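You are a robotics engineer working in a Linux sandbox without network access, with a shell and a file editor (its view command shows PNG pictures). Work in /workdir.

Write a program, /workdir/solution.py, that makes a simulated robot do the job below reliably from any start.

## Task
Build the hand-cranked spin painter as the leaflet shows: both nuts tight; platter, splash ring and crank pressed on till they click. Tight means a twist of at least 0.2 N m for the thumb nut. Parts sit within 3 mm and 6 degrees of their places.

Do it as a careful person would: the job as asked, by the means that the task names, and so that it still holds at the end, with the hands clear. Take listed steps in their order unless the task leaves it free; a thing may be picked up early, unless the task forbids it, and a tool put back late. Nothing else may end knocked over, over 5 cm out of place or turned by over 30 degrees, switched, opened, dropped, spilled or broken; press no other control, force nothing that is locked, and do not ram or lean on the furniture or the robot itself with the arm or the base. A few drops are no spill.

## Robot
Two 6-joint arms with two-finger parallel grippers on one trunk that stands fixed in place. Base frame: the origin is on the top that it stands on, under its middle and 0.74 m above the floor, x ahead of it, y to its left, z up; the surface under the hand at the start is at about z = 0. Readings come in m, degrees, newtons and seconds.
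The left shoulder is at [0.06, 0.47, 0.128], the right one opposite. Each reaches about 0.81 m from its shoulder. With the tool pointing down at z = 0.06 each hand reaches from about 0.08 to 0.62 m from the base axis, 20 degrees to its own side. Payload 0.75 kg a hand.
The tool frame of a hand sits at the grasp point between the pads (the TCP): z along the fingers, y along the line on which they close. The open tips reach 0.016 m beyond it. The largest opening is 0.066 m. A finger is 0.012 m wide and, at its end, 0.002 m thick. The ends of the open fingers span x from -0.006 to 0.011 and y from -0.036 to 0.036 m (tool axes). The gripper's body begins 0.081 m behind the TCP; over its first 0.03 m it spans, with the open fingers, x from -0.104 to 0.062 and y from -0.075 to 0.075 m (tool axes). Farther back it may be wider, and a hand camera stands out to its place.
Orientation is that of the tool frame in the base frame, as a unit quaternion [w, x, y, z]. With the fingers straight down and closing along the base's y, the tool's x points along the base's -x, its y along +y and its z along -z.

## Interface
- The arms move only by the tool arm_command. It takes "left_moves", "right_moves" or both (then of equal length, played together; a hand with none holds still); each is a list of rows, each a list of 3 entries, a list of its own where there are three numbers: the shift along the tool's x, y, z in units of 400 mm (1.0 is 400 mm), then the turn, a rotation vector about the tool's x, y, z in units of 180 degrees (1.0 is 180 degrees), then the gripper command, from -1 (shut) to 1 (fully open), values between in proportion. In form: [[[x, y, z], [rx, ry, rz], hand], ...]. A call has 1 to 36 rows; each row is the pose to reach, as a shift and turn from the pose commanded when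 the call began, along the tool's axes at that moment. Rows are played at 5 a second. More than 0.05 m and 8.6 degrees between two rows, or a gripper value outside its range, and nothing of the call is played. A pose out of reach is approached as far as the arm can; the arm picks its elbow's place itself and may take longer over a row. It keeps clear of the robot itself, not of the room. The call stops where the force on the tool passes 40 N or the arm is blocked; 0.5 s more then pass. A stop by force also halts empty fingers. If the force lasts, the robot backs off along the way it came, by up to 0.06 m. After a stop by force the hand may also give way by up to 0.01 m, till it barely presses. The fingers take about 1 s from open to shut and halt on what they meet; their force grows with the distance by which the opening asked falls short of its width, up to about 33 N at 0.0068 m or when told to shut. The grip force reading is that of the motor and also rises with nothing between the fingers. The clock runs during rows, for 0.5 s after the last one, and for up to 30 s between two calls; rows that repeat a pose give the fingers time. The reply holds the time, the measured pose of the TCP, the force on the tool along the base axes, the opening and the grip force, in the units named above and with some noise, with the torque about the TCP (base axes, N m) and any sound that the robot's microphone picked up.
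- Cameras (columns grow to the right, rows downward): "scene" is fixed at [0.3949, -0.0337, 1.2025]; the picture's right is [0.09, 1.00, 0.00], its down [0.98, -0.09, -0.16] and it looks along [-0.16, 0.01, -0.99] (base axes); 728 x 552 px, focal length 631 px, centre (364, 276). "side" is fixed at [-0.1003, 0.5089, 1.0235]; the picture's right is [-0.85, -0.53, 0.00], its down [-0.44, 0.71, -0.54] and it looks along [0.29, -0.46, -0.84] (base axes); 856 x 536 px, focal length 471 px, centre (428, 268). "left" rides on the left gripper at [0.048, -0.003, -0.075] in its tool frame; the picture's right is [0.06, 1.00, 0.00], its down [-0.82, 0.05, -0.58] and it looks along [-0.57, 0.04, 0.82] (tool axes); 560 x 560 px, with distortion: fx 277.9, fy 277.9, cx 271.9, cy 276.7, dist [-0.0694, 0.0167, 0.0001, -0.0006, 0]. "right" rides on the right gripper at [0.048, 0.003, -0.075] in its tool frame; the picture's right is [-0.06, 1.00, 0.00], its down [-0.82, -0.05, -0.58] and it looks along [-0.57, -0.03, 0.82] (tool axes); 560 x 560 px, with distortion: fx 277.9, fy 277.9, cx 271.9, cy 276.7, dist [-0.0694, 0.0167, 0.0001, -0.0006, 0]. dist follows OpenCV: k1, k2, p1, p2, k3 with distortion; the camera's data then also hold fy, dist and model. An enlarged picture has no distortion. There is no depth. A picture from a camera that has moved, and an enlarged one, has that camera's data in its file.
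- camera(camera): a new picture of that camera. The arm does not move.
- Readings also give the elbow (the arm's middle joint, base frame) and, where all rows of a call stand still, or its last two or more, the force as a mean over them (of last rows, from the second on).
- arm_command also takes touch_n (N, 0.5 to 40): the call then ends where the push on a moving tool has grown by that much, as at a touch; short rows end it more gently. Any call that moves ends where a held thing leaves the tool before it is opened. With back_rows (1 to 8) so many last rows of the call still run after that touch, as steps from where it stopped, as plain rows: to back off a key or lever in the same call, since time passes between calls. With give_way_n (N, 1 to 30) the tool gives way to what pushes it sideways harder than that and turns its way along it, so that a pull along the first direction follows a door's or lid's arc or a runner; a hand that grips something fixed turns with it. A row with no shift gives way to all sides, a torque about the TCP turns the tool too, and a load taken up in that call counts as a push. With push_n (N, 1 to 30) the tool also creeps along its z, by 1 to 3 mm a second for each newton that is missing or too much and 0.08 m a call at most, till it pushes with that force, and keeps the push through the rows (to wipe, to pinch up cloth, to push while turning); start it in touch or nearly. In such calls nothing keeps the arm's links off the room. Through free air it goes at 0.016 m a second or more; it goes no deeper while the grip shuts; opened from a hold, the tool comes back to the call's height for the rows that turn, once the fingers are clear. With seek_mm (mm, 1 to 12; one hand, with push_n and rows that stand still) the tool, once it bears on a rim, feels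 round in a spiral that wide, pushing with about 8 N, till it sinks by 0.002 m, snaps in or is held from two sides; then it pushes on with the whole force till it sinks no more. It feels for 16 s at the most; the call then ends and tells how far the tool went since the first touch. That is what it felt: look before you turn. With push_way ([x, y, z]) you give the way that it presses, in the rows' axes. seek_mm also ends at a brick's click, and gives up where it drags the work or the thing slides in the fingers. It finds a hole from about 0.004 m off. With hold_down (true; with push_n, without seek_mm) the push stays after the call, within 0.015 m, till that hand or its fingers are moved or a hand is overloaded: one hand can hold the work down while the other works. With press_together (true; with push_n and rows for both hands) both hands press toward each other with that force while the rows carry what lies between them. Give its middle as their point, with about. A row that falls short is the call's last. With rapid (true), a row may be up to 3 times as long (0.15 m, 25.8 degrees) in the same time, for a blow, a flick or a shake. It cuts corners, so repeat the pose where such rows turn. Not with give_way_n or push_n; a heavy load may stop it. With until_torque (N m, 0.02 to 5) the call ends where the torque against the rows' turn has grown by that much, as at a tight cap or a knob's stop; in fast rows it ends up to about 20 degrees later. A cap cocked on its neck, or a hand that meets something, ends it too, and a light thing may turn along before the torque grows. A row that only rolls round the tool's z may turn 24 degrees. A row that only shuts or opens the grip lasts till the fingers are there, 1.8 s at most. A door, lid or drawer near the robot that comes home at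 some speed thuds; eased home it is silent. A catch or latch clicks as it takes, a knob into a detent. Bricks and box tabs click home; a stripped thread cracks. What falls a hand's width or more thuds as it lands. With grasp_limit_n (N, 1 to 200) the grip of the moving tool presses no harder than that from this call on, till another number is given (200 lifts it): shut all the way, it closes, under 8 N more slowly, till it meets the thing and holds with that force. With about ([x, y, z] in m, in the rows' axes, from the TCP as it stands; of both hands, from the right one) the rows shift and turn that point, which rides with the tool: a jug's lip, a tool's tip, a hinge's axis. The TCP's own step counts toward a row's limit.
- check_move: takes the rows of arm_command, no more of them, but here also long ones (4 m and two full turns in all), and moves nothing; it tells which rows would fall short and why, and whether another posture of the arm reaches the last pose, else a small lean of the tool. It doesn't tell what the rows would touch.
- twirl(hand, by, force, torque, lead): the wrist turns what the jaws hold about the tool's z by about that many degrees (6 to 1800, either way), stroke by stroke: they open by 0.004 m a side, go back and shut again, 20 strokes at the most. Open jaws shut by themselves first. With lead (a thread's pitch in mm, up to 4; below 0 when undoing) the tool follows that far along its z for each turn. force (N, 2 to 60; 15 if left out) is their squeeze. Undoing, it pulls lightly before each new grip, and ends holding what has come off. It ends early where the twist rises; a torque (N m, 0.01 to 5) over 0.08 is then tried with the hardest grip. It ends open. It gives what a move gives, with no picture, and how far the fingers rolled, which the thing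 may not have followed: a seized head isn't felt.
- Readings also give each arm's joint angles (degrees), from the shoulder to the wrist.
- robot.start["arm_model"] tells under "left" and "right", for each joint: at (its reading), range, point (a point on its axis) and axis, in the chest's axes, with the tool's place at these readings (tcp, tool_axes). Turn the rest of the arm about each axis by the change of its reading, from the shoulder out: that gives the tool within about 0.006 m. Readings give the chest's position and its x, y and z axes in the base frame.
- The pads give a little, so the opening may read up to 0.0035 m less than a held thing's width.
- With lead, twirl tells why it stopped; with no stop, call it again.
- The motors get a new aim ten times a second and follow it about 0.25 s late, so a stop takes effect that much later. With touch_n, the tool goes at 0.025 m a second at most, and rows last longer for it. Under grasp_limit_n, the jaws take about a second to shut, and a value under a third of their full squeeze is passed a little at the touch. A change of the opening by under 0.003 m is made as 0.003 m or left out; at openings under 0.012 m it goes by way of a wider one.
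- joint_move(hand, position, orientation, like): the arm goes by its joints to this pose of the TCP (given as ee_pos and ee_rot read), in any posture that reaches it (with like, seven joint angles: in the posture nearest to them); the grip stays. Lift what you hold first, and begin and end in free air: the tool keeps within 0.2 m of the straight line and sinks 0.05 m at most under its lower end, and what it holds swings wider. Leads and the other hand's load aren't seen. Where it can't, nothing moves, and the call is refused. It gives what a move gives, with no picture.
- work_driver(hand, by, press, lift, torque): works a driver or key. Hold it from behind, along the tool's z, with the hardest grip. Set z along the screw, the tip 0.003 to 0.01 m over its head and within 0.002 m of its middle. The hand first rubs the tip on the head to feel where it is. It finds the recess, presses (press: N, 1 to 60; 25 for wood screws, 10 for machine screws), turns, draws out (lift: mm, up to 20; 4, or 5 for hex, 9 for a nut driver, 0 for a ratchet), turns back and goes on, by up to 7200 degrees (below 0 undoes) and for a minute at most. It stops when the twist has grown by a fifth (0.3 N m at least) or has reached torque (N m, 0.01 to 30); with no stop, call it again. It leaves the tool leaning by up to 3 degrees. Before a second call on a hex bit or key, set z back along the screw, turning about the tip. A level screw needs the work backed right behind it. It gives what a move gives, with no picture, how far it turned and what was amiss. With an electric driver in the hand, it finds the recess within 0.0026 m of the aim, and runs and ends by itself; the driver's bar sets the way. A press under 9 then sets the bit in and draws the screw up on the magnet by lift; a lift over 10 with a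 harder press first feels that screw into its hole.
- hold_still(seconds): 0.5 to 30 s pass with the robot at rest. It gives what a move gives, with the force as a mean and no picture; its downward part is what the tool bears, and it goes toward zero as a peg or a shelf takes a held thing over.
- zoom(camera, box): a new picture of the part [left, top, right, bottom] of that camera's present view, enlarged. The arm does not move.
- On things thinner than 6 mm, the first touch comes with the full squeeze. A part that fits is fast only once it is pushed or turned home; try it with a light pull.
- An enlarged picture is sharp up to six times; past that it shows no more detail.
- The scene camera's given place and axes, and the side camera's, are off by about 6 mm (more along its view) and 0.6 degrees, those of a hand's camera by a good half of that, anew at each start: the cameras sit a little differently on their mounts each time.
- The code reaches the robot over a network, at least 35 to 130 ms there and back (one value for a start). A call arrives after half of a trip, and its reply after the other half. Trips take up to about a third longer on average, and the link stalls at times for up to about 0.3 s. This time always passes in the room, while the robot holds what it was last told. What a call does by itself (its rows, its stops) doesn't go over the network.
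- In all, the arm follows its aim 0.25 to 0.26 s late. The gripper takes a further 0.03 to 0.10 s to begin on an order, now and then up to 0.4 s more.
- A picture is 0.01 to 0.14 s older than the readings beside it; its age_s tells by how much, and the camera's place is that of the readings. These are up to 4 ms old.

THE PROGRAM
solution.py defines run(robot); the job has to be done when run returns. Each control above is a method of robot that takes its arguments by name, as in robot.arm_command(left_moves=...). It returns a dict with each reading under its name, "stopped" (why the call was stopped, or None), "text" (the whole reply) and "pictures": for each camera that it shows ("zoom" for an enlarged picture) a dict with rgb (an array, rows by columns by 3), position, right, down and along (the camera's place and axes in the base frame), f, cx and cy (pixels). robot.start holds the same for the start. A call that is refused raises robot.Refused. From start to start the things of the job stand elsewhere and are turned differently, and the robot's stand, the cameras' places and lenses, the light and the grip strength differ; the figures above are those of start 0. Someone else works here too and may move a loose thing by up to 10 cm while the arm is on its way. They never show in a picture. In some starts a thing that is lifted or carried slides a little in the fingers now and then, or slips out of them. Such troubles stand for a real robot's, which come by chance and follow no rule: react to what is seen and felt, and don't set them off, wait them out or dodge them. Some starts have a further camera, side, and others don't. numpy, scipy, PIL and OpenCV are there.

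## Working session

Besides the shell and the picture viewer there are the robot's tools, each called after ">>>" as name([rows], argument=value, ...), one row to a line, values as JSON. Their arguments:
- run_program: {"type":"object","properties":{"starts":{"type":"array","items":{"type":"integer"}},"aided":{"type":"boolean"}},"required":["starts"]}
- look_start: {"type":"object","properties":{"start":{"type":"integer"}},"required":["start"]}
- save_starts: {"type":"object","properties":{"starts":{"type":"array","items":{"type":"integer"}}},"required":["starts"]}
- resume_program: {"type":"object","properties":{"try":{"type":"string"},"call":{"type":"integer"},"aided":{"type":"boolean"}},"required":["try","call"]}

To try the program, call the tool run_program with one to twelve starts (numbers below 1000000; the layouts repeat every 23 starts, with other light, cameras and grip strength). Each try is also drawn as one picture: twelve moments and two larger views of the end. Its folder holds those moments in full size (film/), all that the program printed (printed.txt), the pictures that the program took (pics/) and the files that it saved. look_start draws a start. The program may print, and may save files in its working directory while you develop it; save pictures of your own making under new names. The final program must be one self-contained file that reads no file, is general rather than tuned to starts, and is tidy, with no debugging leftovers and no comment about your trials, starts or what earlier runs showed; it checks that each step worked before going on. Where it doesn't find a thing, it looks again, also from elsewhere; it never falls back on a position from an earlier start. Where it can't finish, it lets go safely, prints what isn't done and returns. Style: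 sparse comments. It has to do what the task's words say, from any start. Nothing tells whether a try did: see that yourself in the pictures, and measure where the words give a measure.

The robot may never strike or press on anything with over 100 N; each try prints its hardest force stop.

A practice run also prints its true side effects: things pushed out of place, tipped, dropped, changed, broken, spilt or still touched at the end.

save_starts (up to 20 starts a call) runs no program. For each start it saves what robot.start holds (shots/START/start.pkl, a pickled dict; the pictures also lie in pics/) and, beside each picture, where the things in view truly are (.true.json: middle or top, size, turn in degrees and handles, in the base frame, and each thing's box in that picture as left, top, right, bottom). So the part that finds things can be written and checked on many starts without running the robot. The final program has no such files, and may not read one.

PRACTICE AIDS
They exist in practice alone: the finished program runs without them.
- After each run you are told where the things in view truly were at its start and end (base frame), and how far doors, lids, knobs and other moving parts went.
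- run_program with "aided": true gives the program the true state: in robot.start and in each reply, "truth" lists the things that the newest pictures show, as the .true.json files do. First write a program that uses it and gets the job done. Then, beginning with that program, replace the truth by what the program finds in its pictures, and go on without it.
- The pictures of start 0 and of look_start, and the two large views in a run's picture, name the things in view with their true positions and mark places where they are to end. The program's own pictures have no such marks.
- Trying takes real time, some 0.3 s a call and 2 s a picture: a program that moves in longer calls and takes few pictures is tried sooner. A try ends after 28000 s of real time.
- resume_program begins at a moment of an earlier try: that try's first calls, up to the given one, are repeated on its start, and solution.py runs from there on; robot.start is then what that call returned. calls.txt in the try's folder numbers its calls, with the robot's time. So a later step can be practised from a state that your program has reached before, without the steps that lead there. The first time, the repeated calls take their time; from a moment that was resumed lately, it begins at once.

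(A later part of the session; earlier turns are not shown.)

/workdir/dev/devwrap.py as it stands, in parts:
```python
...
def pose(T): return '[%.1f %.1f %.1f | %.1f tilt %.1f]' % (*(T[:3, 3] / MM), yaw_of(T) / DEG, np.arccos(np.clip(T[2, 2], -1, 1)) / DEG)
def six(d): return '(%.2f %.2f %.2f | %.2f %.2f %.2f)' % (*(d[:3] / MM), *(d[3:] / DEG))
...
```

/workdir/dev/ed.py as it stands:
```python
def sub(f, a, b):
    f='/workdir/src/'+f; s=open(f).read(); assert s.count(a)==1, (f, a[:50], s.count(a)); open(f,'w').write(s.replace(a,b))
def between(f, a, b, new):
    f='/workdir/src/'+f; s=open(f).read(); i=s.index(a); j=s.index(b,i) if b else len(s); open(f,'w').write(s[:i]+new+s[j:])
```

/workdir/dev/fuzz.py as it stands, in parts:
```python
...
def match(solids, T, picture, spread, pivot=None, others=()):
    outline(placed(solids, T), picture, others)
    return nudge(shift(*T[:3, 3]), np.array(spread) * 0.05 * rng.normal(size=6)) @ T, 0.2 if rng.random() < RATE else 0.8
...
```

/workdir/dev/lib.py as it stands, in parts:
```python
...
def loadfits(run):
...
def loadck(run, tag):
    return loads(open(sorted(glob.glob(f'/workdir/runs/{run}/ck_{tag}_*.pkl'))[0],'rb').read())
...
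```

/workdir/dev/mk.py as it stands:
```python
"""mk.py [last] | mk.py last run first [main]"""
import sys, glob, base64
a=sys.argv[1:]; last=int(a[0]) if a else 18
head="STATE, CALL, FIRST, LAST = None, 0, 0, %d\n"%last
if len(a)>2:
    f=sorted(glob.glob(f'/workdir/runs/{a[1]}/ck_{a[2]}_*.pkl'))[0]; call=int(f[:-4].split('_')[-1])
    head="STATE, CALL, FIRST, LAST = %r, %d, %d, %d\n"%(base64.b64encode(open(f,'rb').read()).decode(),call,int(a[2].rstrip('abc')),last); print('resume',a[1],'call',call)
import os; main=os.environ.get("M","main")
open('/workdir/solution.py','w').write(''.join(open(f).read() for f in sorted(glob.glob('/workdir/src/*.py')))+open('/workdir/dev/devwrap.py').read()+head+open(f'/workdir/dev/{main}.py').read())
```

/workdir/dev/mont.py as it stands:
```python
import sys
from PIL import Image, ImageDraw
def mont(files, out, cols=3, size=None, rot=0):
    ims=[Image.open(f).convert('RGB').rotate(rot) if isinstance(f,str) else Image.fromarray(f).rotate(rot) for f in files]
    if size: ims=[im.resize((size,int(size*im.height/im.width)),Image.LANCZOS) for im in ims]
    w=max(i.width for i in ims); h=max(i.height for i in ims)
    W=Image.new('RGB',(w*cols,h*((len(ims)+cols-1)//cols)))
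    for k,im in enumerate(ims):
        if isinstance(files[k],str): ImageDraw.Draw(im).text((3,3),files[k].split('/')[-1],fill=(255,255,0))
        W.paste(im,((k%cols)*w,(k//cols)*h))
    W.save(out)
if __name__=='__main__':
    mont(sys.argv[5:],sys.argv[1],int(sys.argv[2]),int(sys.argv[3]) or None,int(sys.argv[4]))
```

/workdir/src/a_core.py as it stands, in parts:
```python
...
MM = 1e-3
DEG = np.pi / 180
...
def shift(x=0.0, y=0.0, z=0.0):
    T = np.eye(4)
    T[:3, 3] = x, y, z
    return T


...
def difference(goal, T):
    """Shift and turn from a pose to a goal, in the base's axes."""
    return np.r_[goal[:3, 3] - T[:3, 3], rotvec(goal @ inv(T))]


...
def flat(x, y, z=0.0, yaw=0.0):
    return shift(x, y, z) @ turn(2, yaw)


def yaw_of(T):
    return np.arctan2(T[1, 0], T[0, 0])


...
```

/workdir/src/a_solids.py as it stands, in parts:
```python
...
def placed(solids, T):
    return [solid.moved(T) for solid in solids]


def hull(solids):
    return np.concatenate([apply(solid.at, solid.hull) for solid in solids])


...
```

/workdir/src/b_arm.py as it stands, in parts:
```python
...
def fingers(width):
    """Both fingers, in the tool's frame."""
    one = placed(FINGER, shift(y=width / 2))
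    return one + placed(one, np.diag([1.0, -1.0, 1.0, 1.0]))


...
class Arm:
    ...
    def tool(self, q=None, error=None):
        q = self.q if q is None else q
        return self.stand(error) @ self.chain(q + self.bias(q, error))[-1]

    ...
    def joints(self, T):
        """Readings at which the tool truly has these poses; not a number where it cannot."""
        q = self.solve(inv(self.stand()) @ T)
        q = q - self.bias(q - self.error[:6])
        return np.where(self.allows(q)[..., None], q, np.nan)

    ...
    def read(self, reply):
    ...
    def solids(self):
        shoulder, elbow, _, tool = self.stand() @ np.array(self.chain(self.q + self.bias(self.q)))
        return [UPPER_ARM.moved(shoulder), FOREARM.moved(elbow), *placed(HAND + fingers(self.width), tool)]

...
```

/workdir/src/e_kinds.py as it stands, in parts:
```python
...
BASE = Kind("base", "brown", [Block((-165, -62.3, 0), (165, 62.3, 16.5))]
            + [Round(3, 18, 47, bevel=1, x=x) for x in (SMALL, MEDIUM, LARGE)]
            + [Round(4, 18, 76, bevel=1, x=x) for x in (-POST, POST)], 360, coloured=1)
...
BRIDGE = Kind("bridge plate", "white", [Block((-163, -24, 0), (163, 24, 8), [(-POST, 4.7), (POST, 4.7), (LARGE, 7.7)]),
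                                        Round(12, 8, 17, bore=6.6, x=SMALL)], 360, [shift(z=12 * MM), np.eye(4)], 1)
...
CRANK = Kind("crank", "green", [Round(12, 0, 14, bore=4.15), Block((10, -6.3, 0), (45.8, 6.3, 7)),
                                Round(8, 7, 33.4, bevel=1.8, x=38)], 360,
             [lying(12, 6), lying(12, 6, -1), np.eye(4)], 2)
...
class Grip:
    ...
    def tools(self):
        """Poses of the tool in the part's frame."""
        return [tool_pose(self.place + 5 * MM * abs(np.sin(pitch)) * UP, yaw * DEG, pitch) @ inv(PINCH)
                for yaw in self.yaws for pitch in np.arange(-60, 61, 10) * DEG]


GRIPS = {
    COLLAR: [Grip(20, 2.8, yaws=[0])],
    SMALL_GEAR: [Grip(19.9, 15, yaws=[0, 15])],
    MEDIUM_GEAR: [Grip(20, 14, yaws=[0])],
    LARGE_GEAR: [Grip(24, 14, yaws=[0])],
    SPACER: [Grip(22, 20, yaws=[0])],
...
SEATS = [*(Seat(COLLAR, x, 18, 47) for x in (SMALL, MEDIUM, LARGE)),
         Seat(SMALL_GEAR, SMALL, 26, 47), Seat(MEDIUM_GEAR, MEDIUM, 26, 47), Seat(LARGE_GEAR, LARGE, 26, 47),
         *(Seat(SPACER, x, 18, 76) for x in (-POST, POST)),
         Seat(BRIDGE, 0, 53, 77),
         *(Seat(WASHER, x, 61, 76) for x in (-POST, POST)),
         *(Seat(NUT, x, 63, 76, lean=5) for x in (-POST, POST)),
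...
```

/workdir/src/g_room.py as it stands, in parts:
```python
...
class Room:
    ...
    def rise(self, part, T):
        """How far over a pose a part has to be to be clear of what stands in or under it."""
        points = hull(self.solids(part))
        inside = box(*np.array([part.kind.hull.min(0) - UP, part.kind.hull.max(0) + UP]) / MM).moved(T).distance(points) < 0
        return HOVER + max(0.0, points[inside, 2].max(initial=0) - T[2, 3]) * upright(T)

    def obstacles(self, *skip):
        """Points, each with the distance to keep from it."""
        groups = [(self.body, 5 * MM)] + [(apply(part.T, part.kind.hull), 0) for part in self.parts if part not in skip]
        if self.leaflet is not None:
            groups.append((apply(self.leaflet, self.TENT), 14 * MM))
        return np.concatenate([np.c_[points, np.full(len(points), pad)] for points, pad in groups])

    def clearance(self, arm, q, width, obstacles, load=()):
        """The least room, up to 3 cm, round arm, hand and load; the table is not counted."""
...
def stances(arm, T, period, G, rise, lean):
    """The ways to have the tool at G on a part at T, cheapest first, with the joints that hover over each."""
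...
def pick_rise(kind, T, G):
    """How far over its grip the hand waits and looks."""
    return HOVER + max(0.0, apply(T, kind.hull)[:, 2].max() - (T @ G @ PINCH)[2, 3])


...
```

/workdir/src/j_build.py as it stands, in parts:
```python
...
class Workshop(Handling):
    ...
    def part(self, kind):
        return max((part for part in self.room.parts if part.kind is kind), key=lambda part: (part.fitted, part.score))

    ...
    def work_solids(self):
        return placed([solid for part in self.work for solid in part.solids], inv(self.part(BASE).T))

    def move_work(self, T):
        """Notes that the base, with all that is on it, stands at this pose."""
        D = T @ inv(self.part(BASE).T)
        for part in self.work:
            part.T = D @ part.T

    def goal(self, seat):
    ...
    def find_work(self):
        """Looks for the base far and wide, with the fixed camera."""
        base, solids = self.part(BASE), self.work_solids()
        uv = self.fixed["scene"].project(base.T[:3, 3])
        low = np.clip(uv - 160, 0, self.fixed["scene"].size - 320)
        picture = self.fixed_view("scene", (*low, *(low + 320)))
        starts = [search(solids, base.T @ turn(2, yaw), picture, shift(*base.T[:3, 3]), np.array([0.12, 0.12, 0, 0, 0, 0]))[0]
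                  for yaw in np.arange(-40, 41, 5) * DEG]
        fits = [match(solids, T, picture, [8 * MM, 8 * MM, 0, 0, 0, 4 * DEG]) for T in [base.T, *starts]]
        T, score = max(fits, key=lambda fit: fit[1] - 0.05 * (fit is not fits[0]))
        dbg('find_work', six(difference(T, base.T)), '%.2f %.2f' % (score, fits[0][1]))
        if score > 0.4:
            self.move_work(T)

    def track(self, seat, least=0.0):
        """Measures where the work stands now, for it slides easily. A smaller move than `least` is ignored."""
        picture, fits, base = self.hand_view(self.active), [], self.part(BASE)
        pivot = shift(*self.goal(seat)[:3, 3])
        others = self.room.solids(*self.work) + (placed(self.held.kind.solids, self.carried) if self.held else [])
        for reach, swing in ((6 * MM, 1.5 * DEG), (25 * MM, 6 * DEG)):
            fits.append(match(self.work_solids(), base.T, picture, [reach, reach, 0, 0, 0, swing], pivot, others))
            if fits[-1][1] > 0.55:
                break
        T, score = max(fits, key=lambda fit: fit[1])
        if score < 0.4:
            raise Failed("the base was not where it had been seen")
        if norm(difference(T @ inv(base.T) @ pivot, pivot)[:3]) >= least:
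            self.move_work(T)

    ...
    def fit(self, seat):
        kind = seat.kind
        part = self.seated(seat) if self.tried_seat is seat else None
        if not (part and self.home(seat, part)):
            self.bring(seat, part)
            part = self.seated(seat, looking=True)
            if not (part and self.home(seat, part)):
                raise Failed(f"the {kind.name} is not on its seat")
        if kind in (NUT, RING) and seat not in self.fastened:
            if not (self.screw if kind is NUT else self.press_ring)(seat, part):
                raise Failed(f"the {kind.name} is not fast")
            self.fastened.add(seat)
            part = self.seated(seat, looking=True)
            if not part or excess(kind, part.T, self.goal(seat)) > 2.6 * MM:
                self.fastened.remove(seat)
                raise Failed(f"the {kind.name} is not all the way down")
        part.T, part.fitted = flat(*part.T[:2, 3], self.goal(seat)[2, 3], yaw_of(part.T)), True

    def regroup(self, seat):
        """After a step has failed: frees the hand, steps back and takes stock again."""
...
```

>>> run_program(starts=[2,3], aided=true)

```text
start 2: the program ran to its end; ended at 721 s after 717 calls; force stops 0; side effects: none; picture: runs/040_start2/film.png
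truly, at the start (base frame, m): spinner base middle [0.297, 0.025, 0.038], turned -89.0 degrees; axle collar middle [0.209, -0.299, 0.004], turned 65.0 degrees; axle collar middle [0.235, -0.372, 0.004], turned -33.0 degrees; axle collar middle [0.51, -0.325, 0.004], turned -143.0 degrees; large gear middle [0.393, -0.219, 0.026], turned -90.0 degrees; medium gear middle [0.341, -0.34, 0.013], turned -40.0 degrees; small gear middle [0.412, -0.427, 0.03], turned -13.0 degrees; bridge plate middle [0.143, -0.071, 0.009], turned 87.0 degrees; long spacer middle [0.52, -0.242, 0.018], turned 147.0 degrees; washer middle [0.479, -0.052, 0.014], turned -103.0 degrees; long spacer middle [0.307, -0.221, 0.018], turned 155.0 degrees; washer middle [0.467, -0.103, 0.014], turned -103.0 degrees; splash tub middle [0.077, 0.198, 0.028], turned 11.0 degrees; small blank canvas middle [0.533, 0.376, 0.009], turned 131.0 degrees; thumb nut middle [0.215, 0.276, 0.007], turned -123.0 degrees; thumb nut middle [0.477, 0.051, 0.007], turned 28.0 degrees
truly, at the end (base frame, m): spinner base middle [0.296, 0.025, 0.038], turned -89.0 degrees; axle collar middle [0.294, 0.085, 0.022], turned -95.0 degrees; large gear middle [0.297, -0.042, 0.052], turned -38.0 degrees; medium gear middle [0.295, 0.039, 0.039], turned 75.0 degrees; small gear middle [0.294, 0.084, 0.056], turned 49.0 degrees; bridge plate middle [0.295, 0.026, 0.062], turned -89.0 degrees; long spacer middle [0.292, 0.17, 0.036], turned 75.0 degrees; washer middle [0.479, -0.052, 0.014], turned -103.0 degrees; long spacer middle [0.299, -0.12, 0.036], turned 173.0 degrees; washer middle [0.467, -0.103, 0.014], turned -103.0 degrees; splash tub middle [0.077, 0.198, 0.028], turned 11.0 degrees; small blank canvas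 middle [0.533, 0.376, 0.009], turned 131.0 degrees; thumb nut middle [0.215, 0.276, 0.007], turned -123.0 degrees; thumb nut middle [0.477, 0.051, 0.007], turned 28.0 degrees; platter middle [0.204, 0.498, 0.013], turned -91.0 degrees; splash ring middle [0.405, 0.306, 0.012], turned -2.0 degrees
bridge plate: the base was not where it had been seen
bridge plate: the base was not where it had been seen
bridge plate: the base was not where it had been seen
bridge plate: the base was not where it had been seen
GAVE UP 8
8 } could not be fitted")
<run_path>.Failed: the bridge plate could not be fitted

start 3: the program ran to its end; ended at 746 s after 658 calls; force stops 0; side effects: none; picture: runs/040_start3/film.png
truly, at the start (base frame, m): spinner base middle [0.286, -0.021, 0.038], turned -86.0 degrees; axle collar middle [0.095, -0.028, 0.004], turned -151.0 degrees; axle collar middle [0.048, -0.274, 0.004], turned 37.0 degrees; axle collar middle [0.424, -0.422, 0.004], turned 44.0 degrees; large gear middle [0.464, -0.244, 0.026], turned 6.0 degrees; medium gear middle [0.203, -0.428, 0.013], turned -153.0 degrees; small gear middle [0.317, -0.322, 0.03], turned -19.0 degrees; bridge plate middle [0.414, 0.018, 0.02], turned -94.0 degrees; long spacer middle [0.252, -0.271, 0.018], turned 84.0 degrees; washer middle [0.503, -0.095, 0.014], turned -101.0 degrees; long spacer middle [0.345, -0.252, 0.018], turned 57.0 degrees; washer middle [0.493, -0.146, 0.014], turned -101.0 degrees; splash tub middle [0.249, 0.232, 0.028], turned -90.0 degrees; small blank canvas middle [0.398, 0.429, 0.009], turned 12.0 degrees; thumb nut middle [0.572, 0.355, 0.007], turned 76.0 degrees; thumb nut middle [0.155, 0.103, 0.007], turned -72.0 degrees
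truly, at the end (base frame, m): spinner base middle [0.286, -0.021, 0.038], turned -86.0 degrees; large gear middle [0.291, -0.088, 0.052], turned -22.0 degrees; medium gear middle [0.285, -0.008, 0.039], turned -65.0 degrees; small gear middle [0.281, 0.037, 0.056], turned 95.0 degrees; bridge plate middle [0.286, -0.022, 0.062], turned -85.0 degrees; long spacer middle [0.275, 0.123, 0.036], turned -152.0 degrees; washer middle [0.503, -0.095, 0.014], turned -101.0 degrees; washer middle [0.493, -0.146, 0.014], turned -101.0 degrees; splash tub middle [0.249, 0.232, 0.028], turned -90.0 degrees; small blank canvas middle [0.398, 0.429, 0.009], turned 12.0 degrees; thumb nut middle [0.572, 0.355, 0.007], turned 76.0 degrees; thumb nut middle [0.155, 0.103, 0.007], turned -72.0 degrees; platter middle [0.278, 0.453, 0.013], turned -34.0 degrees; splash ring middle [0.41, 0.305, 0.012], turned 6.0 degrees; crank middle [0.589, -0.308, 0.01], turned -63.0 degrees; bridge rest middle [0.414, 0.018, 0.006], turned -94.0 degrees
bridge plate: the base was not where it had been seen
bridge plate: the base was not where it had been seen
bridge plate: the base was not where it had been seen
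bridge plate: the base was not where it had been seen
GAVE UP 8
8 } could not be fitted")
<run_path>.Failed: the bridge plate could not be fitted
```

```bash
cd /workdir; for s in 2 3; do echo == $s; grep -E '====|TROUBLE|peck|check|heard|sunk|wiggled|find_work' runs/040_start$s/dbg.txt | cut -c1-130 | sed -n '/seat 6/,$p'; grep ' track ' runs/040_start$s/dbg.txt | awk '{printf "%s:%s ", $1, $NF}'; echo; done
```

```text
== 2
 486 ==== seat 6 long spacer real 768 clock 461.4
 538 peck [0. 0.] (-0.49 0.63 54.06 | 0.40 -0.06 0.16) -3.9 [-0.3  0.1  0.9]
 553 sunk 1.0 (-0.52 0.87 0.43 | 0.33 -0.33 0.67) -0.5 [ 2.4 -1.9  1.2]
 557 check long spacer (-0.35 0.15 -0.44 | 0.00 0.00 0.00) 0.76 1.00 excess -0.4
 557 ==== seat 7 long spacer real 871 clock 534.8
 583 peck [0. 0.] (-0.34 0.38 53.47 | 0.12 -0.09 0.81) -4.5 [-0.7 -1.   1.9]
 588 sunk 1.0 (0.04 0.40 42.99 | 0.08 -0.18 0.78) 42.0 [-0.4 -0.7 11.9]
 589 wiggled 0.8 (-0.18 -0.33 41.54 | -0.22 0.16 0.16) [ 0.   2.  -0.1]
 600 sunk 1.0 (-0.01 -0.55 1.10 | 0.38 -0.37 0.22) 0.2 [0.  0.6 2.5]
 604 check long spacer (-0.41 -0.34 0.05 | 0.00 0.00 0.00) 0.78 1.00 excess 0.0
 604 ==== seat 8 bridge plate real 974 clock 580.6
 630 peck [0. 0.] (0.22 0.61 19.47 | 3.15 -0.85 0.53) 4.7 [-3.   5.6 -1.1]
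 650 peck [-0.25 -0.5 ] (0.58 -0.11 18.61 | -0.12 0.52 0.09) -4.9 [ 0.9  1.5 -1.3]
 654 sunk 1.5 (0.82 -0.34 7.90 | 0.11 0.50 0.10) 7.0 [ 3.7 -5.7  4.4]
 655 wiggled 0.8 (-0.03 2.07 1.49 | 0.64 0.27 0.15) [ 1.1 -1.4 -3.7]
 656 sunk 1.5 (-0.02 1.95 1.54 | 0.43 0.24 0.07) 1.4 [ 1.1 -1.4 -3.7]
 659 TROUBLE the base was not where it had been seen
 662 find_work (-0.61 0.18 0.00 | 0.00 0.00 -0.04) 0.43 0.43
 678 TROUBLE the base was not where it had been seen
 681 find_work (0.72 -0.08 0.00 | 0.00 0.00 0.45) 0.45 0.45
 697 TROUBLE the base was not where it had been seen
 700 find_work (-1.20 0.25 0.00 | 0.00 0.00 -0.69) 0.45 0.45
 716 TROUBLE the base was not where it had been seen
158:0.67 174:0.67 208:0.63 211:0.69 225:0.71 256:0.65 259:0.67 273:0.62 287:0.67 311:0.65 314:0.74 331:0.69 344:0.75 353:0.71 364:0.73 379:0.70 406:0.51 406:0.51 409:0.74 424:0.71 448:0.55 448:0.55 451:0.65 468:0.59 485:0.58 512:0.63 527:0.73 556:0.61 560:0.66 575:0.67 603:0.65 607:0.69 621:0.77 641:0.83 659:0.34 659:0.34 678:0.33 678:0.32 697:0.31 697:0.30 716:0.28 716:0.28 
== 3
 431 ==== seat 6 long spacer real 739 clock 470.3
 487 peck [0. 0.] (0.03 0.57 52.79 | 0.17 0.24 0.64) -5.1 [ 2.3 -3.   1.1]
 491 sunk 1.0 (0.14 0.67 43.01 | -0.18 0.01 0.66) 42.0 [-0.6 -1.2  7.7]
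 492 wiggled 0.8 (-0.02 0.82 43.12 | -0.00 -0.00 -0.15) [0.2 0.  0.6]
 495 sunk 1.0 (0.21 -0.10 42.94 | 0.06 0.07 -0.18) 42.0 [ 0.  -0.9 11.8]
 496 wiggled 1.0 (-0.91 0.06 40.46 | 0.21 0.17 0.01) [-0.1 -1.   0.4]
 508 sunk 1.0 (-0.73 -0.18 0.84 | -0.75 -0.45 -0.09) 0.0 [ 0.9 -1.   2.4]
 512 check long spacer (-0.34 0.62 -0.03 | 0.00 0.00 -0.00) 0.83 0.95 excess -0.0
 512 ==== seat 7 long spacer real 908 clock 567.4
 544 peck [0. 0.] (-0.49 0.28 53.52 | 0.04 -0.04 0.41) -4.5 [1.6 0.1 1.4]
 559 sunk 1.0 (0.05 -0.41 1.04 | -1.03 -0.03 -0.14) 0.2 [-1.2 -7.3  1.6]
 563 check long spacer (-0.58 0.40 0.04 | 0.00 0.00 0.00) 0.71 1.00 excess 0.0
 563 ==== seat 8 bridge plate real 996 clock 614.5
 589 peck [0. 0.] (-0.58 0.31 19.83 | -0.00 -0.28 0.16) -4.0 [ 3.6 -6.1 -2.6]
 594 sunk 1.5 (-0.56 0.17 1.40 | 0.65 -0.13 0.25) 1.8 [-4.3  8.9 -2.8]
 597 TROUBLE the base was not where it had been seen
 600 find_work (-0.03 0.38 0.00 | 0.00 0.00 -0.13) 0.39 0.39
 617 TROUBLE the base was not where it had been seen
 620 find_work (-0.05 0.36 0.00 | 0.00 0.00 -0.10) 0.40 0.40
 637 TROUBLE the base was not where it had been seen
 640 find_work (-0.08 0.35 0.00 | 0.00 0.00 -0.13) 0.40 0.40
 657 TROUBLE the base was not where it had been seen
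161:0.66 176:0.75 198:0.66 202:0.74 217:0.71 253:0.72 257:0.54 257:0.54 271:0.52 271:0.53 291:0.68 294:0.69 311:0.67 329:0.50 329:0.50 332:0.67 349:0.62 367:0.62 391:0.55 394:0.66 412:0.62 430:0.47 430:0.47 461:0.64 476:0.71 511:0.63 515:0.62 529:0.58 562:0.59 566:0.71 582:0.70 597:0.29 597:0.29 617:0.31 617:0.31 637:0.33 637:0.33 657:0.34 657:0.33 
```

```bash
cd /workdir/dev; python - <<'E'
from ed import *
sub('j_build.py', '''    def move_work(self, T):''', '''    def covers(self):
        """What may hide the work: loose parts, and the one that is in the hand or may be on its seat by now."""
        loose, seat = self.room.solids(*self.work), self.tried_seat
        if self.held:
            return loose + placed(self.held.kind.solids, self.carried)
        return loose + (placed(seat.kind.solids, self.goal(seat)) if seat else [])

    def move_work(self, T):''')
sub('j_build.py', """        pivot = shift(*self.goal(seat)[:3, 3])
        others = self.room.solids(*self.work) + (placed(self.held.kind.solids, self.carried) if self.held else [])
""", """        pivot, others = shift(*self.goal(seat)[:3, 3]), self.covers()
""")
sub('j_build.py', """        fits = [match(solids, T, picture, [8 * MM, 8 * MM, 0, 0, 0, 4 * DEG]) for T in [base.T, *starts]]
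""", """        fits = [match(solids, T, picture, [8 * MM, 8 * MM, 0, 0, 0, 4 * DEG], others=placed(covers, T @ inv(base.T)))
                for T in [base.T, *starts]]
""")
sub('j_build.py', """        base, solids = self.part(BASE), self.work_solids()
""", """        base, solids, covers = self.part(BASE), self.work_solids(), self.covers()
""")
sub('j_build.py', """        part.T, part.fitted = flat(*part.T[:2, 3], self.goal(seat)[2, 3], yaw_of(part.T)), True
""", """        part.T, part.fitted = flat(*part.T[:2, 3], self.goal(seat)[2, 3], yaw_of(part.T)), True
        self.tried_seat = None
""")
E
cat > y3.py <<'E'
exec(open('/workdir/dev/lib.py').read())
for run in ('040_start2','040_start3'):
    fits=loadfits(run)
    for i,f in enumerate(fits):
        if f['by'][0]=='track' and f['out'][1]<0.4:
            o=placed(BRIDGE.solids,f['T']@shift(z=0.053))
            T,s=match(f['solids'],f['T'],f['picture'],f['spread'],f['pivot'],f['others']+o)
            G=T@shift(z=0.053)
            U,sb=match(BRIDGE.solids,G,f['picture'],[MM,MM,5*MM,3*DEG,3*DEG,15*DEG],others=placed(f['solids'],T))
            print(run,i,'%.2f -> %.2f'%(f['out'][1],s),six(difference(T,f['T'])),'bridge %.2f'%sb,six(difference(U,G)))
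E
python y3.py
```

```text
040_start2 122 0.34 -> 0.69 (-0.59 0.79 0.00 | 0.00 0.00 -0.03) bridge 0.77 (-0.21 0.17 0.62 | -0.11 0.20 0.02)
040_start2 123 0.34 -> 0.69 (-0.57 0.82 0.00 | 0.00 0.00 -0.04) bridge 0.76 (-0.24 0.14 0.61 | -0.10 0.19 0.03)
040_start2 124 0.33 -> 0.65 (-0.36 0.61 0.00 | 0.00 0.00 -0.01) bridge 0.86 (-0.22 0.94 0.01 | -0.33 -0.08 0.02)
040_start2 125 0.32 -> 0.60 (-0.55 0.76 0.00 | 0.00 0.00 0.11) bridge 0.86 (-0.06 0.74 0.03 | -0.33 0.03 -0.09)
040_start2 126 0.31 -> 0.66 (-0.87 0.31 0.00 | 0.00 0.00 -0.48) bridge 0.83 (-0.31 0.76 0.02 | -0.37 -0.11 0.03)
040_start2 127 0.30 -> 0.66 (-0.88 0.32 0.00 | 0.00 0.00 -0.49) bridge 0.83 (-0.30 0.74 0.03 | -0.35 -0.10 0.04)
040_start2 128 0.28 -> 0.68 (0.36 0.47 0.00 | 0.00 0.00 0.37) bridge 0.80 (-0.26 0.13 -0.52 | 0.23 0.05 0.09)
040_start2 129 0.28 -> 0.67 (0.37 0.47 0.00 | 0.00 0.00 0.39) bridge 0.80 (-0.28 0.13 -0.52 | 0.23 0.08 0.08)
040_start3 106 0.29 -> 0.62 (-0.13 0.55 0.00 | 0.00 0.00 -0.04) bridge 0.87 (0.02 -0.42 -0.51 | -0.02 -0.18 0.25)
040_start3 107 0.29 -> 0.62 (-0.13 0.55 0.00 | 0.00 0.00 -0.04) bridge 0.87 (0.03 -0.42 -0.47 | -0.01 -0.17 0.25)
040_start3 108 0.31 -> 0.69 (-0.11 0.41 0.00 | 0.00 0.00 -0.02) bridge 0.73 (0.14 -0.32 -0.25 | 0.30 -0.13 0.18)
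040_start3 109 0.31 -> 0.69 (-0.11 0.40 0.00 | 0.00 0.00 -0.01) bridge 0.73 (0.14 -0.31 -0.24 | 0.31 -0.10 0.18)
040_start3 110 0.33 -> 0.66 (-0.08 -0.13 0.00 | 0.00 0.00 -0.11) bridge 0.88 (-0.01 -0.31 -0.61 | -0.15 0.11 0.24)
040_start3 111 0.33 -> 0.66 (-0.07 -0.08 0.00 | 0.00 0.00 -0.12) bridge 0.87 (-0.02 -0.36 -0.60 | -0.14 0.11 0.25)
040_start3 112 0.34 -> 0.66 (-0.01 0.23 0.00 | 0.00 0.00 -0.04) bridge 0.77 (0.13 -0.29 0.27 | 0.06 -0.16 0.18)
040_start3 113 0.33 -> 0.66 (-0.01 0.23 0.00 | 0.00 0.00 -0.04) bridge 0.76 (0.12 -0.29 0.29 | 0.05 -0.17 0.17)
```

```bash
cd /workdir/dev; timeout 300 python fuzz.py 040_start3 0 3 0.02 | tail -3; python mk.py; python names.py
```

```text
TROUBLE the hand met something on its way down ['fit', 'bring', 'take', 'take', 'approach']
crank: the hand met something on its way down
seat 17 84 53
undefined set()
attrs set()
unused {'inverted', 'run', 'persistent_load', 'persistent_id'}
```

>>> run_program(starts=[2,4], aided=true)

```text
start 2: the program ran to its end; ended at 1607 s after 1688 calls; force stops 0; side effects: none; picture: runs/041_start2/film.png
truly, at the start (base frame, m): spinner base middle [0.297, 0.025, 0.038], turned -89.0 degrees; axle collar middle [0.209, -0.299, 0.004], turned 65.0 degrees; axle collar middle [0.235, -0.372, 0.004], turned -33.0 degrees; axle collar middle [0.51, -0.325, 0.004], turned -143.0 degrees; large gear middle [0.393, -0.219, 0.026], turned -90.0 degrees; medium gear middle [0.341, -0.34, 0.013], turned -40.0 degrees; small gear middle [0.412, -0.427, 0.03], turned -13.0 degrees; bridge plate middle [0.143, -0.071, 0.009], turned 87.0 degrees; long spacer middle [0.52, -0.242, 0.018], turned 147.0 degrees; washer middle [0.479, -0.052, 0.014], turned -103.0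 degrees; long spacer middle [0.307, -0.221, 0.018], turned 155.0 degrees; washer middle [0.467, -0.103, 0.014], turned -103.0 degrees; splash tub middle [0.077, 0.198, 0.028], turned 11.0 degrees; small blank canvas middle [0.533, 0.376, 0.009], turned 131.0 degrees; thumb nut middle [0.215, 0.276, 0.007], turned -123.0 degrees; thumb nut middle [0.477, 0.051, 0.007], turned 28.0 degrees
truly, at the end (base frame, m): spinner base middle [0.288, 0.022, 0.038], turned -90.0 degrees; axle collar middle [0.288, 0.081, 0.022], turned -5.0 degrees; large gear middle [0.288, -0.045, 0.052], turned -59.0 degrees; medium gear middle [0.288, 0.035, 0.039], turned 62.0 degrees; small gear middle [0.288, 0.081, 0.056], turned 40.0 degrees; bridge plate middle [0.288, 0.022, 0.061], turned -90.0 degrees; long spacer middle [0.288, -0.123, 0.035], turned 119.0 degrees; washer middle [0.287, 0.167, 0.062], turned -142.0 degrees; long spacer middle [0.288, 0.167, 0.035], turned 127.0 degrees; washer middle [0.288, -0.123, 0.062], turned -169.0 degrees; splash tub middle [0.287, 0.081, 0.089], turned 87.0 degrees; small blank canvas middle [0.288, 0.081, 0.1], turned 0.0 degrees; thumb nut middle [0.288, 0.167, 0.069], turned -22.0 degrees; thumb nut middle [0.288, -0.123, 0.069], turned -51.0 degrees; platter middle [0.288, 0.081, 0.089], turned -180.0 degrees; splash ring middle [0.287, 0.081, 0.122], turned 11.0 degrees
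crank: no hand can bring the crank
crank: no hand can bring the crank
crank: no hand can bring the crank
crank: no hand can bring the crank
GAVE UP 17
done 1605.3 2944

start 4: the program ran to its end; ended at 1676 s after 1603 calls; force stops 0; side effects: none; picture: runs/041_start4/film.png
truly, at the start (base frame, m): spinner base middle [0.274, 0.019, 0.038], turned -88.0 degrees; axle collar middle [0.198, -0.331, 0.004], turned -39.0 degrees; axle collar middle [0.176, -0.177, 0.004], turned -29.0 degrees; axle collar middle [0.133, -0.172, 0.004], turned 82.0 degrees; large gear middle [0.306, -0.239, 0.026], turned -79.0 degrees; medium gear middle [0.35, -0.475, 0.013], turned -99.0 degrees; small gear middle [0.103, -0.002, 0.03], turned -9.0 degrees; bridge plate middle [0.418, 0.014, 0.02], turned -89.0 degrees; long spacer middle [0.66, -0.281, 0.018], turned 45.0 degrees; washer middle [0.489, -0.027, 0.014], turned -97.0 degrees; long spacer middle [0.093, -0.119, 0.018], turned -71.0 degrees; washer middle [0.483, -0.079, 0.014], turned -97.0 degrees; splash tub middle [0.288, 0.306, 0.028], turned -83.0 degrees; small blank canvas middle [0.459, 0.42, 0.009], turned -21.0 degrees; thumb nut middle [0.549, 0.271, 0.007], turned 31.0 degrees; thumb nut middle [0.128, 0.058, 0.007], turned -80.0 degrees
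truly, at the end (base frame, m): spinner base middle [0.265, 0.016, 0.038], turned -91.0 degrees; large gear middle [0.264, -0.051, 0.052], turned -74.0 degrees; bridge plate middle [0.264, 0.016, 0.061], turned -91.0 degrees; washer middle [0.267, 0.161, 0.062], turned -131.0 degrees; long spacer middle [0.267, 0.161, 0.035], turned -9.0 degrees; washer middle [0.262, -0.129, 0.062], turned 171.0 degrees; splash tub middle [0.265, 0.076, 0.089], turned -54.0 degrees; small blank canvas middle [0.265, 0.075, 0.1], turned -89.0 degrees; thumb nut middle [0.263, -0.129, 0.069], turned 129.0 degrees; thumb nut middle [0.266, 0.161, 0.069], turned 66.0 degrees; platter middle [0.265, 0.075, 0.089], turned 1.0 degrees; splash ring middle [0.265, 0.076, 0.122], turned 14.0 degrees; crank middle [0.505, -0.308, 0.01], turned 121.0 degrees; measuring cup middle [0.355, 0.608, 0.024], turned -90.0 degrees; flower strainer middle [0.44, 0.64, 0.027], turned -90.0 degrees; yellow spout cap middle [0.287, 0.638, 0.012], turned 90.0 degrees
axle collar: the axle collar does not go on
long spacer: the long spacer does not go on
long spacer: the long spacer was not where it had been seen
thumb nut: the thumb nut is not seen on its post
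crank: no hand can bring the crank
crank: no hand can bring the crank
crank: no hand can bring the crank
crank: no hand can bring the crank
GAVE UP 17
done 1632.9 3114
```

```bash
cd /workdir; for s in 2 4; do echo == $s; grep -E '====|TROUBLE|peck|check|heard|find_work|tighten' runs/041_start$s/dbg.txt | cut -c1-130 | awk '/====/{print; next} {print}' | sed -n '/seat 9/,$p' | sed 's/(.*|[^)]*)//'; done
```

```text
== 2
 764 ==== seat 9 washer real 1064 clock 688.3
 796 peck [0. 0.]  -3.8 [ 2.5 -1.2  1. ]
 807 check washer  0.72 0.95 excess -0.3
 807 ==== seat 10 washer real 1133 clock 728.9
 837 peck [0. 0.]  -3.9 [0.5 1.6 1.7]
 844 check washer  0.70 0.91 excess -0.4
 844 ==== seat 11 thumb nut real 1185 clock 763.4
 871 peck [0. 0.]  -5.1 [ 0.4 -0.6  1. ]
 875 check thumb nut  0.73 1.00 excess 6.8
 965 tighten [0.   0.3  0.37 0.43] 0.0257
 969 check thumb nut  0.74 0.79 excess -0.3
 969 ==== seat 12 thumb nut real 1647 clock 945.8
1041 peck [0. 0.]  0.4 [4.1 5.  2.1]
1052 peck [0. 0.]  -3.7 [2.9 3.8 0. ]
1056 check thumb nut  0.86 1.00 excess 7.2
1201 tighten [0.   0.38 0.44] 0.0244
1205 check thumb nut  0.87 0.75 excess -0.4
1205 ==== seat 13 splash tub real 2142 clock 1228.8
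1234 peck [0. 0.]  -4.5 [ 1.4 -0.8  1. ]
1240 check splash tub  0.72 1.00 excess -0.0
1240 ==== seat 14 platter real 2189 clock 1266.2
1280 peck [0. 0.]  -3.2 [ 2.9 -4.7  0.9]
1288    [arm_command] heard: snap
1293 check platter  0.77 1.00 excess 0.4
1293 ==== seat 15 small blank canvas real 2305 clock 1319.0
1318 peck [0. 0.]  -2.1 [ 1.7 -3.9  6.9]
1333 peck [ 0.5 -0.5]  -5.0 [ 4.1 -3.7  1.3]
1344 check small blank canvas  0.84 1.00 excess -0.2
1344 ==== seat 16 splash ring real 2400 clock 1365.3
1376 peck [0. 0.]  -4.1 [ 2.4 -3.3  1.1]
1380 check splash ring  0.79 1.00 excess -0.0
1397    [arm_command] heard: snap
1402 check splash ring  0.77 1.00 excess -1.2
1402 ==== seat 17 crank real 2486 clock 1420.2
1402 TROUBLE no hand can bring the crank
1404 find_work  0.58 0.58
1505 TROUBLE no hand can bring the crank
1507 find_work  0.59 0.59
1570 TROUBLE no hand can bring the crank
1572 find_work  0.63 0.63
1673 TROUBLE no hand can bring the crank
== 4
 905 ==== seat 9 washer real 1369 clock 866.4
 942 peck [0. 0.]  -7.0 [ 4.4 12.5  0.7]
 948 check washer  0.78 1.00 excess 0.1
 948 ==== seat 10 washer real 1433 clock 910.5
 972 peck [0. 0.]  -1.1 [ 1.5 -0.4  4.3]
 994 peck [ 0.25 -0.75]  -4.9 [2.1 3.9 2. ]
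1001 check washer  0.82 0.46 excess -0.1
1001 ==== seat 11 thumb nut real 1527 clock 956.0
1038 peck [0. 0.]  -3.9 [ 3.8 -4.8 -1.6]
1042 check thumb nut  0.71 1.00 excess 7.5
1123 tighten [0.   0.32 0.37 0.35 0.3  0.26 0.17 0.03 0.2  0.42 0.47] 0.024
1127 check thumb nut  0.78 1.00 excess -0.2
1127 ==== seat 12 thumb nut real 2061 clock 1151.3
1192 peck [0. 0.]  -4.6 [2.1 4.7 0.5]
1196 check thumb nut  0.79 1.00 excess 6.9
1267 TROUBLE the thumb nut is not seen on its post
1270 find_work  0.73 0.73
1288 check thumb nut  0.82 0.96 excess 1.0
1316 tighten [0.   0.35 0.42] 0.0248
1320 check thumb nut  0.89 0.25 excess -0.5
1320 ==== seat 13 splash tub real 2584 clock 1421.0
1350 peck [0. 0.]  -3.8 [-2.4  6.4  0.3]
1356 check splash tub  0.73 1.00 excess 0.2
1356 ==== seat 14 platter real 2630 clock 1458.7
1382 peck [0. 0.]  -0.2 [ 1.3 -2.3  6.7]
1404 peck [0.   0.25]  0.1 [ 2.5 -3.4  6.7]
1416 peck [-0.5  0.5]  -3.4 [ 1.5 -4.   0.4]
1424    [arm_command] heard: snap
1429 check platter  0.75 0.98 excess 0.6
1429 ==== seat 15 small blank canvas real 2768 clock 1522.6
1470 peck [0. 0.]  -1.3 [ 3.3 -5.9  4.9]
1480 peck [-0.25  0.25]  -3.9 [ 1.3 -2.8  1.4]
1487 check small blank canvas  0.83 1.00 excess 0.2
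1487 ==== seat 16 splash ring real 2858 clock 1572.0
1514 peck [0. 0.]  -3.2 [0.4 1.6 1.1]
1518 check splash ring  0.77 1.00 excess 0.4
1534    [arm_command] heard: snap
1539 check splash ring  0.77 1.00 excess -1.0
1539 ==== seat 17 crank real 2963 clock 1624.3
1539 TROUBLE no hand can bring the crank
1541 find_work  0.76 0.76
1556 TROUBLE no hand can bring the crank
1557 find_work  0.77 0.77
1572 TROUBLE no hand can bring the crank
1573 find_work  0.77 0.77
1588 TROUBLE no hand can bring the crank
```

```bash
cd /workdir/dev; cat > y4.py <<'E'
exec(open('/workdir/dev/lib.py').read())
for run in sys.argv[1:]:
    ws=loadck(run,'17'); print(run, 'leaflet', pose(ws.room.leaflet), 'spread', min(ws.room.spread), max(ws.room.spread))
    for p in ws.room.parts:
        if not p.fitted: print('  ',p.kind.name,pose(p.T),round(p.score,2))
    seat=SEATS[17]; goal=ws.goal(seat); room=ws.room
    for part in [p for p in room.parts if p.kind is CRANK]:
        obs=room.obstacles(part)
        for arm in ws.arms.values():
            for gi,grip in enumerate(GRIPS[CRANK]):
                for G in grip.tools():
                    pk=stances(arm,part.T,CRANK.period,G,pick_rise(CRANK,part.T,G),62*DEG)
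                    for s in pk[:1]: print('    pick',arm.side,gi,'cost %.1f'%s.cost,'lean %.0f'%(np.arccos(-s.tool[2,2])/DEG),'gap',[round(room.clearance(arm,q,grip.opening,obs)/MM,1) for q in (arm.joints(s.tool),s.hover)],'low %.1f'%(hull(placed(fingers(grip.opening)[::2],s.tool))[:,2].min()/MM))
        for arm in ws.arms.values():
            grip=GRIPS[CRANK][0]
            for G in grip.tools():
                for s in stances(arm,goal,seat.period,G,room.rise(part,goal),seat.lean)[:1]: print('    place',arm.side,'cost %.1f'%s.cost,'lean %.0f'%(np.arccos(-s.tool[2,2])/DEG),'gap',[round(room.clearance(arm,q,grip.opening,obs)/MM,1) for q in (arm.joints(s.tool),s.hover)], (arm.joints(s.tool)/DEG).round())
E
python y4.py 041_start2 041_start4
```

```text
041_start2 leaflet [522.1 30.9 0.0 | -0.4 tilt 0.0] spread -0.43169237708052965 0.4946048545951726
   bridge rest [412.3 16.2 0.0 | 89.9 tilt 0.0] 1.35
   washer rest [476.3 -82.0 0.0 | 77.6 tilt 0.0] 0.74
   crank [653.2 -251.5 12.0 | -6.5 tilt 90.0] 0.59
    place left cost 2.6 lean 0 gap [np.float64(8.9), np.float64(17.2)] [-67.  50.  37.   2.  93.  22.]
    place left cost 0.4 lean 10 gap [np.float64(7.8), np.float64(17.1)] [-66.  40.  58.  -2.  74.  24.]
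    place left cost 2.5 lean 10 gap [np.float64(8.9), np.float64(17.9)] [ -65.   38.   61.   -2.   73. -155.]
    place left cost 3.5 lean 0 gap [np.float64(9.0), np.float64(17.2)] [ -67.   48.   42.    2.   90. -158.]
    place right cost 2.2 lean 10 gap [np.float64(9.0), np.float64(17.9)] [ 58.  21.  88.   8.  64. 149.]
    place right cost 2.0 lean 0 gap [np.float64(8.9), np.float64(17.2)] [ 60.  27.  78.   2.  77. 154.]
    place right cost 2.5 lean 10 gap [np.float64(7.8), np.float64(17.1)] [ 62.  34.  66.  -2.  90. 156.]
    place right cost 0.4 lean 10 gap [np.float64(8.9), np.float64(17.9)] [ 63.  36.  64.  -2.  91. -23.]
    place right cost 0.0 lean 0 gap [np.float64(9.0), np.float64(17.2)] [ 61.  29.  76.   2.  78. -26.]
    place right cost 0.4 lean 10 gap [np.float64(8.8), np.float64(17.1)] [ 58.  22.  86.   8.  65. -30.]
041_start4 leaflet [522.7 8.8 0.0 | -0.3 tilt 0.0] spread -0.4801450301604097 0.4157028075779672
   washer rest [485.7 -59.8 0.0 | 83.8 tilt 0.0] 1.25
   crank [499.4 -336.5 12.0 | 122.6 tilt 90.0] 1.0
   thumb nut [293.6 -170.4 0.0 | -0.4 tilt 0.0] 0.78
   platter [-22.8 -33.8 0.0 | 89.3 tilt 0.0] 0.48
   small blank canvas [-8.9 -592.2 0.0 | 100.3 tilt 0.0] 0.45
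    pick right 1 cost 5.3 lean 31 gap [np.float64(-29.2), np.float64(-35.1)] low 2.6
    place left cost 2.9 lean 0 gap [np.float64(8.8), np.float64(17.3)] [-69.  51.  37.   3.  95.  21.]
    place left cost 0.4 lean 10 gap [np.float64(7.8), np.float64(16.9)] [-68.  40.  57.  -1.  76.  23.]
    place left cost 2.5 lean 10 gap [np.float64(8.7), np.float64(17.8)] [ -67.   38.   60.   -1.   74. -156.]
    place left cost 3.7 lean 0 gap [np.float64(8.7), np.float64(17.3)] [ -69.   48.   42.    3.   92. -159.]
    place right cost 2.1 lean 10 gap [np.float64(8.6), np.float64(17.8)] [ 62.  18.  93.   5.  59. 148.]
    place right cost 1.9 lean 0 gap [np.float64(8.8), np.float64(17.3)] [ 64.  24.  83.  -0.  72. 152.]
    place right cost 2.5 lean 10 gap [np.float64(7.8), np.float64(16.9)] [ 66.  31.  73.  -4.  85. 155.]
    place right cost 0.4 lean 10 gap [np.float64(8.7), np.float64(17.8)] [ 67.  32.  70.  -4.  86. -25.]
    place right cost 0.0 lean 0 gap [np.float64(8.7), np.float64(17.3)] [ 65.  25.  82.  -0.  73. -27.]
    place right cost 0.4 lean 10 gap [np.float64(8.7), np.float64(16.9)] [ 63.  19.  92.   5.  60. -32.]
```

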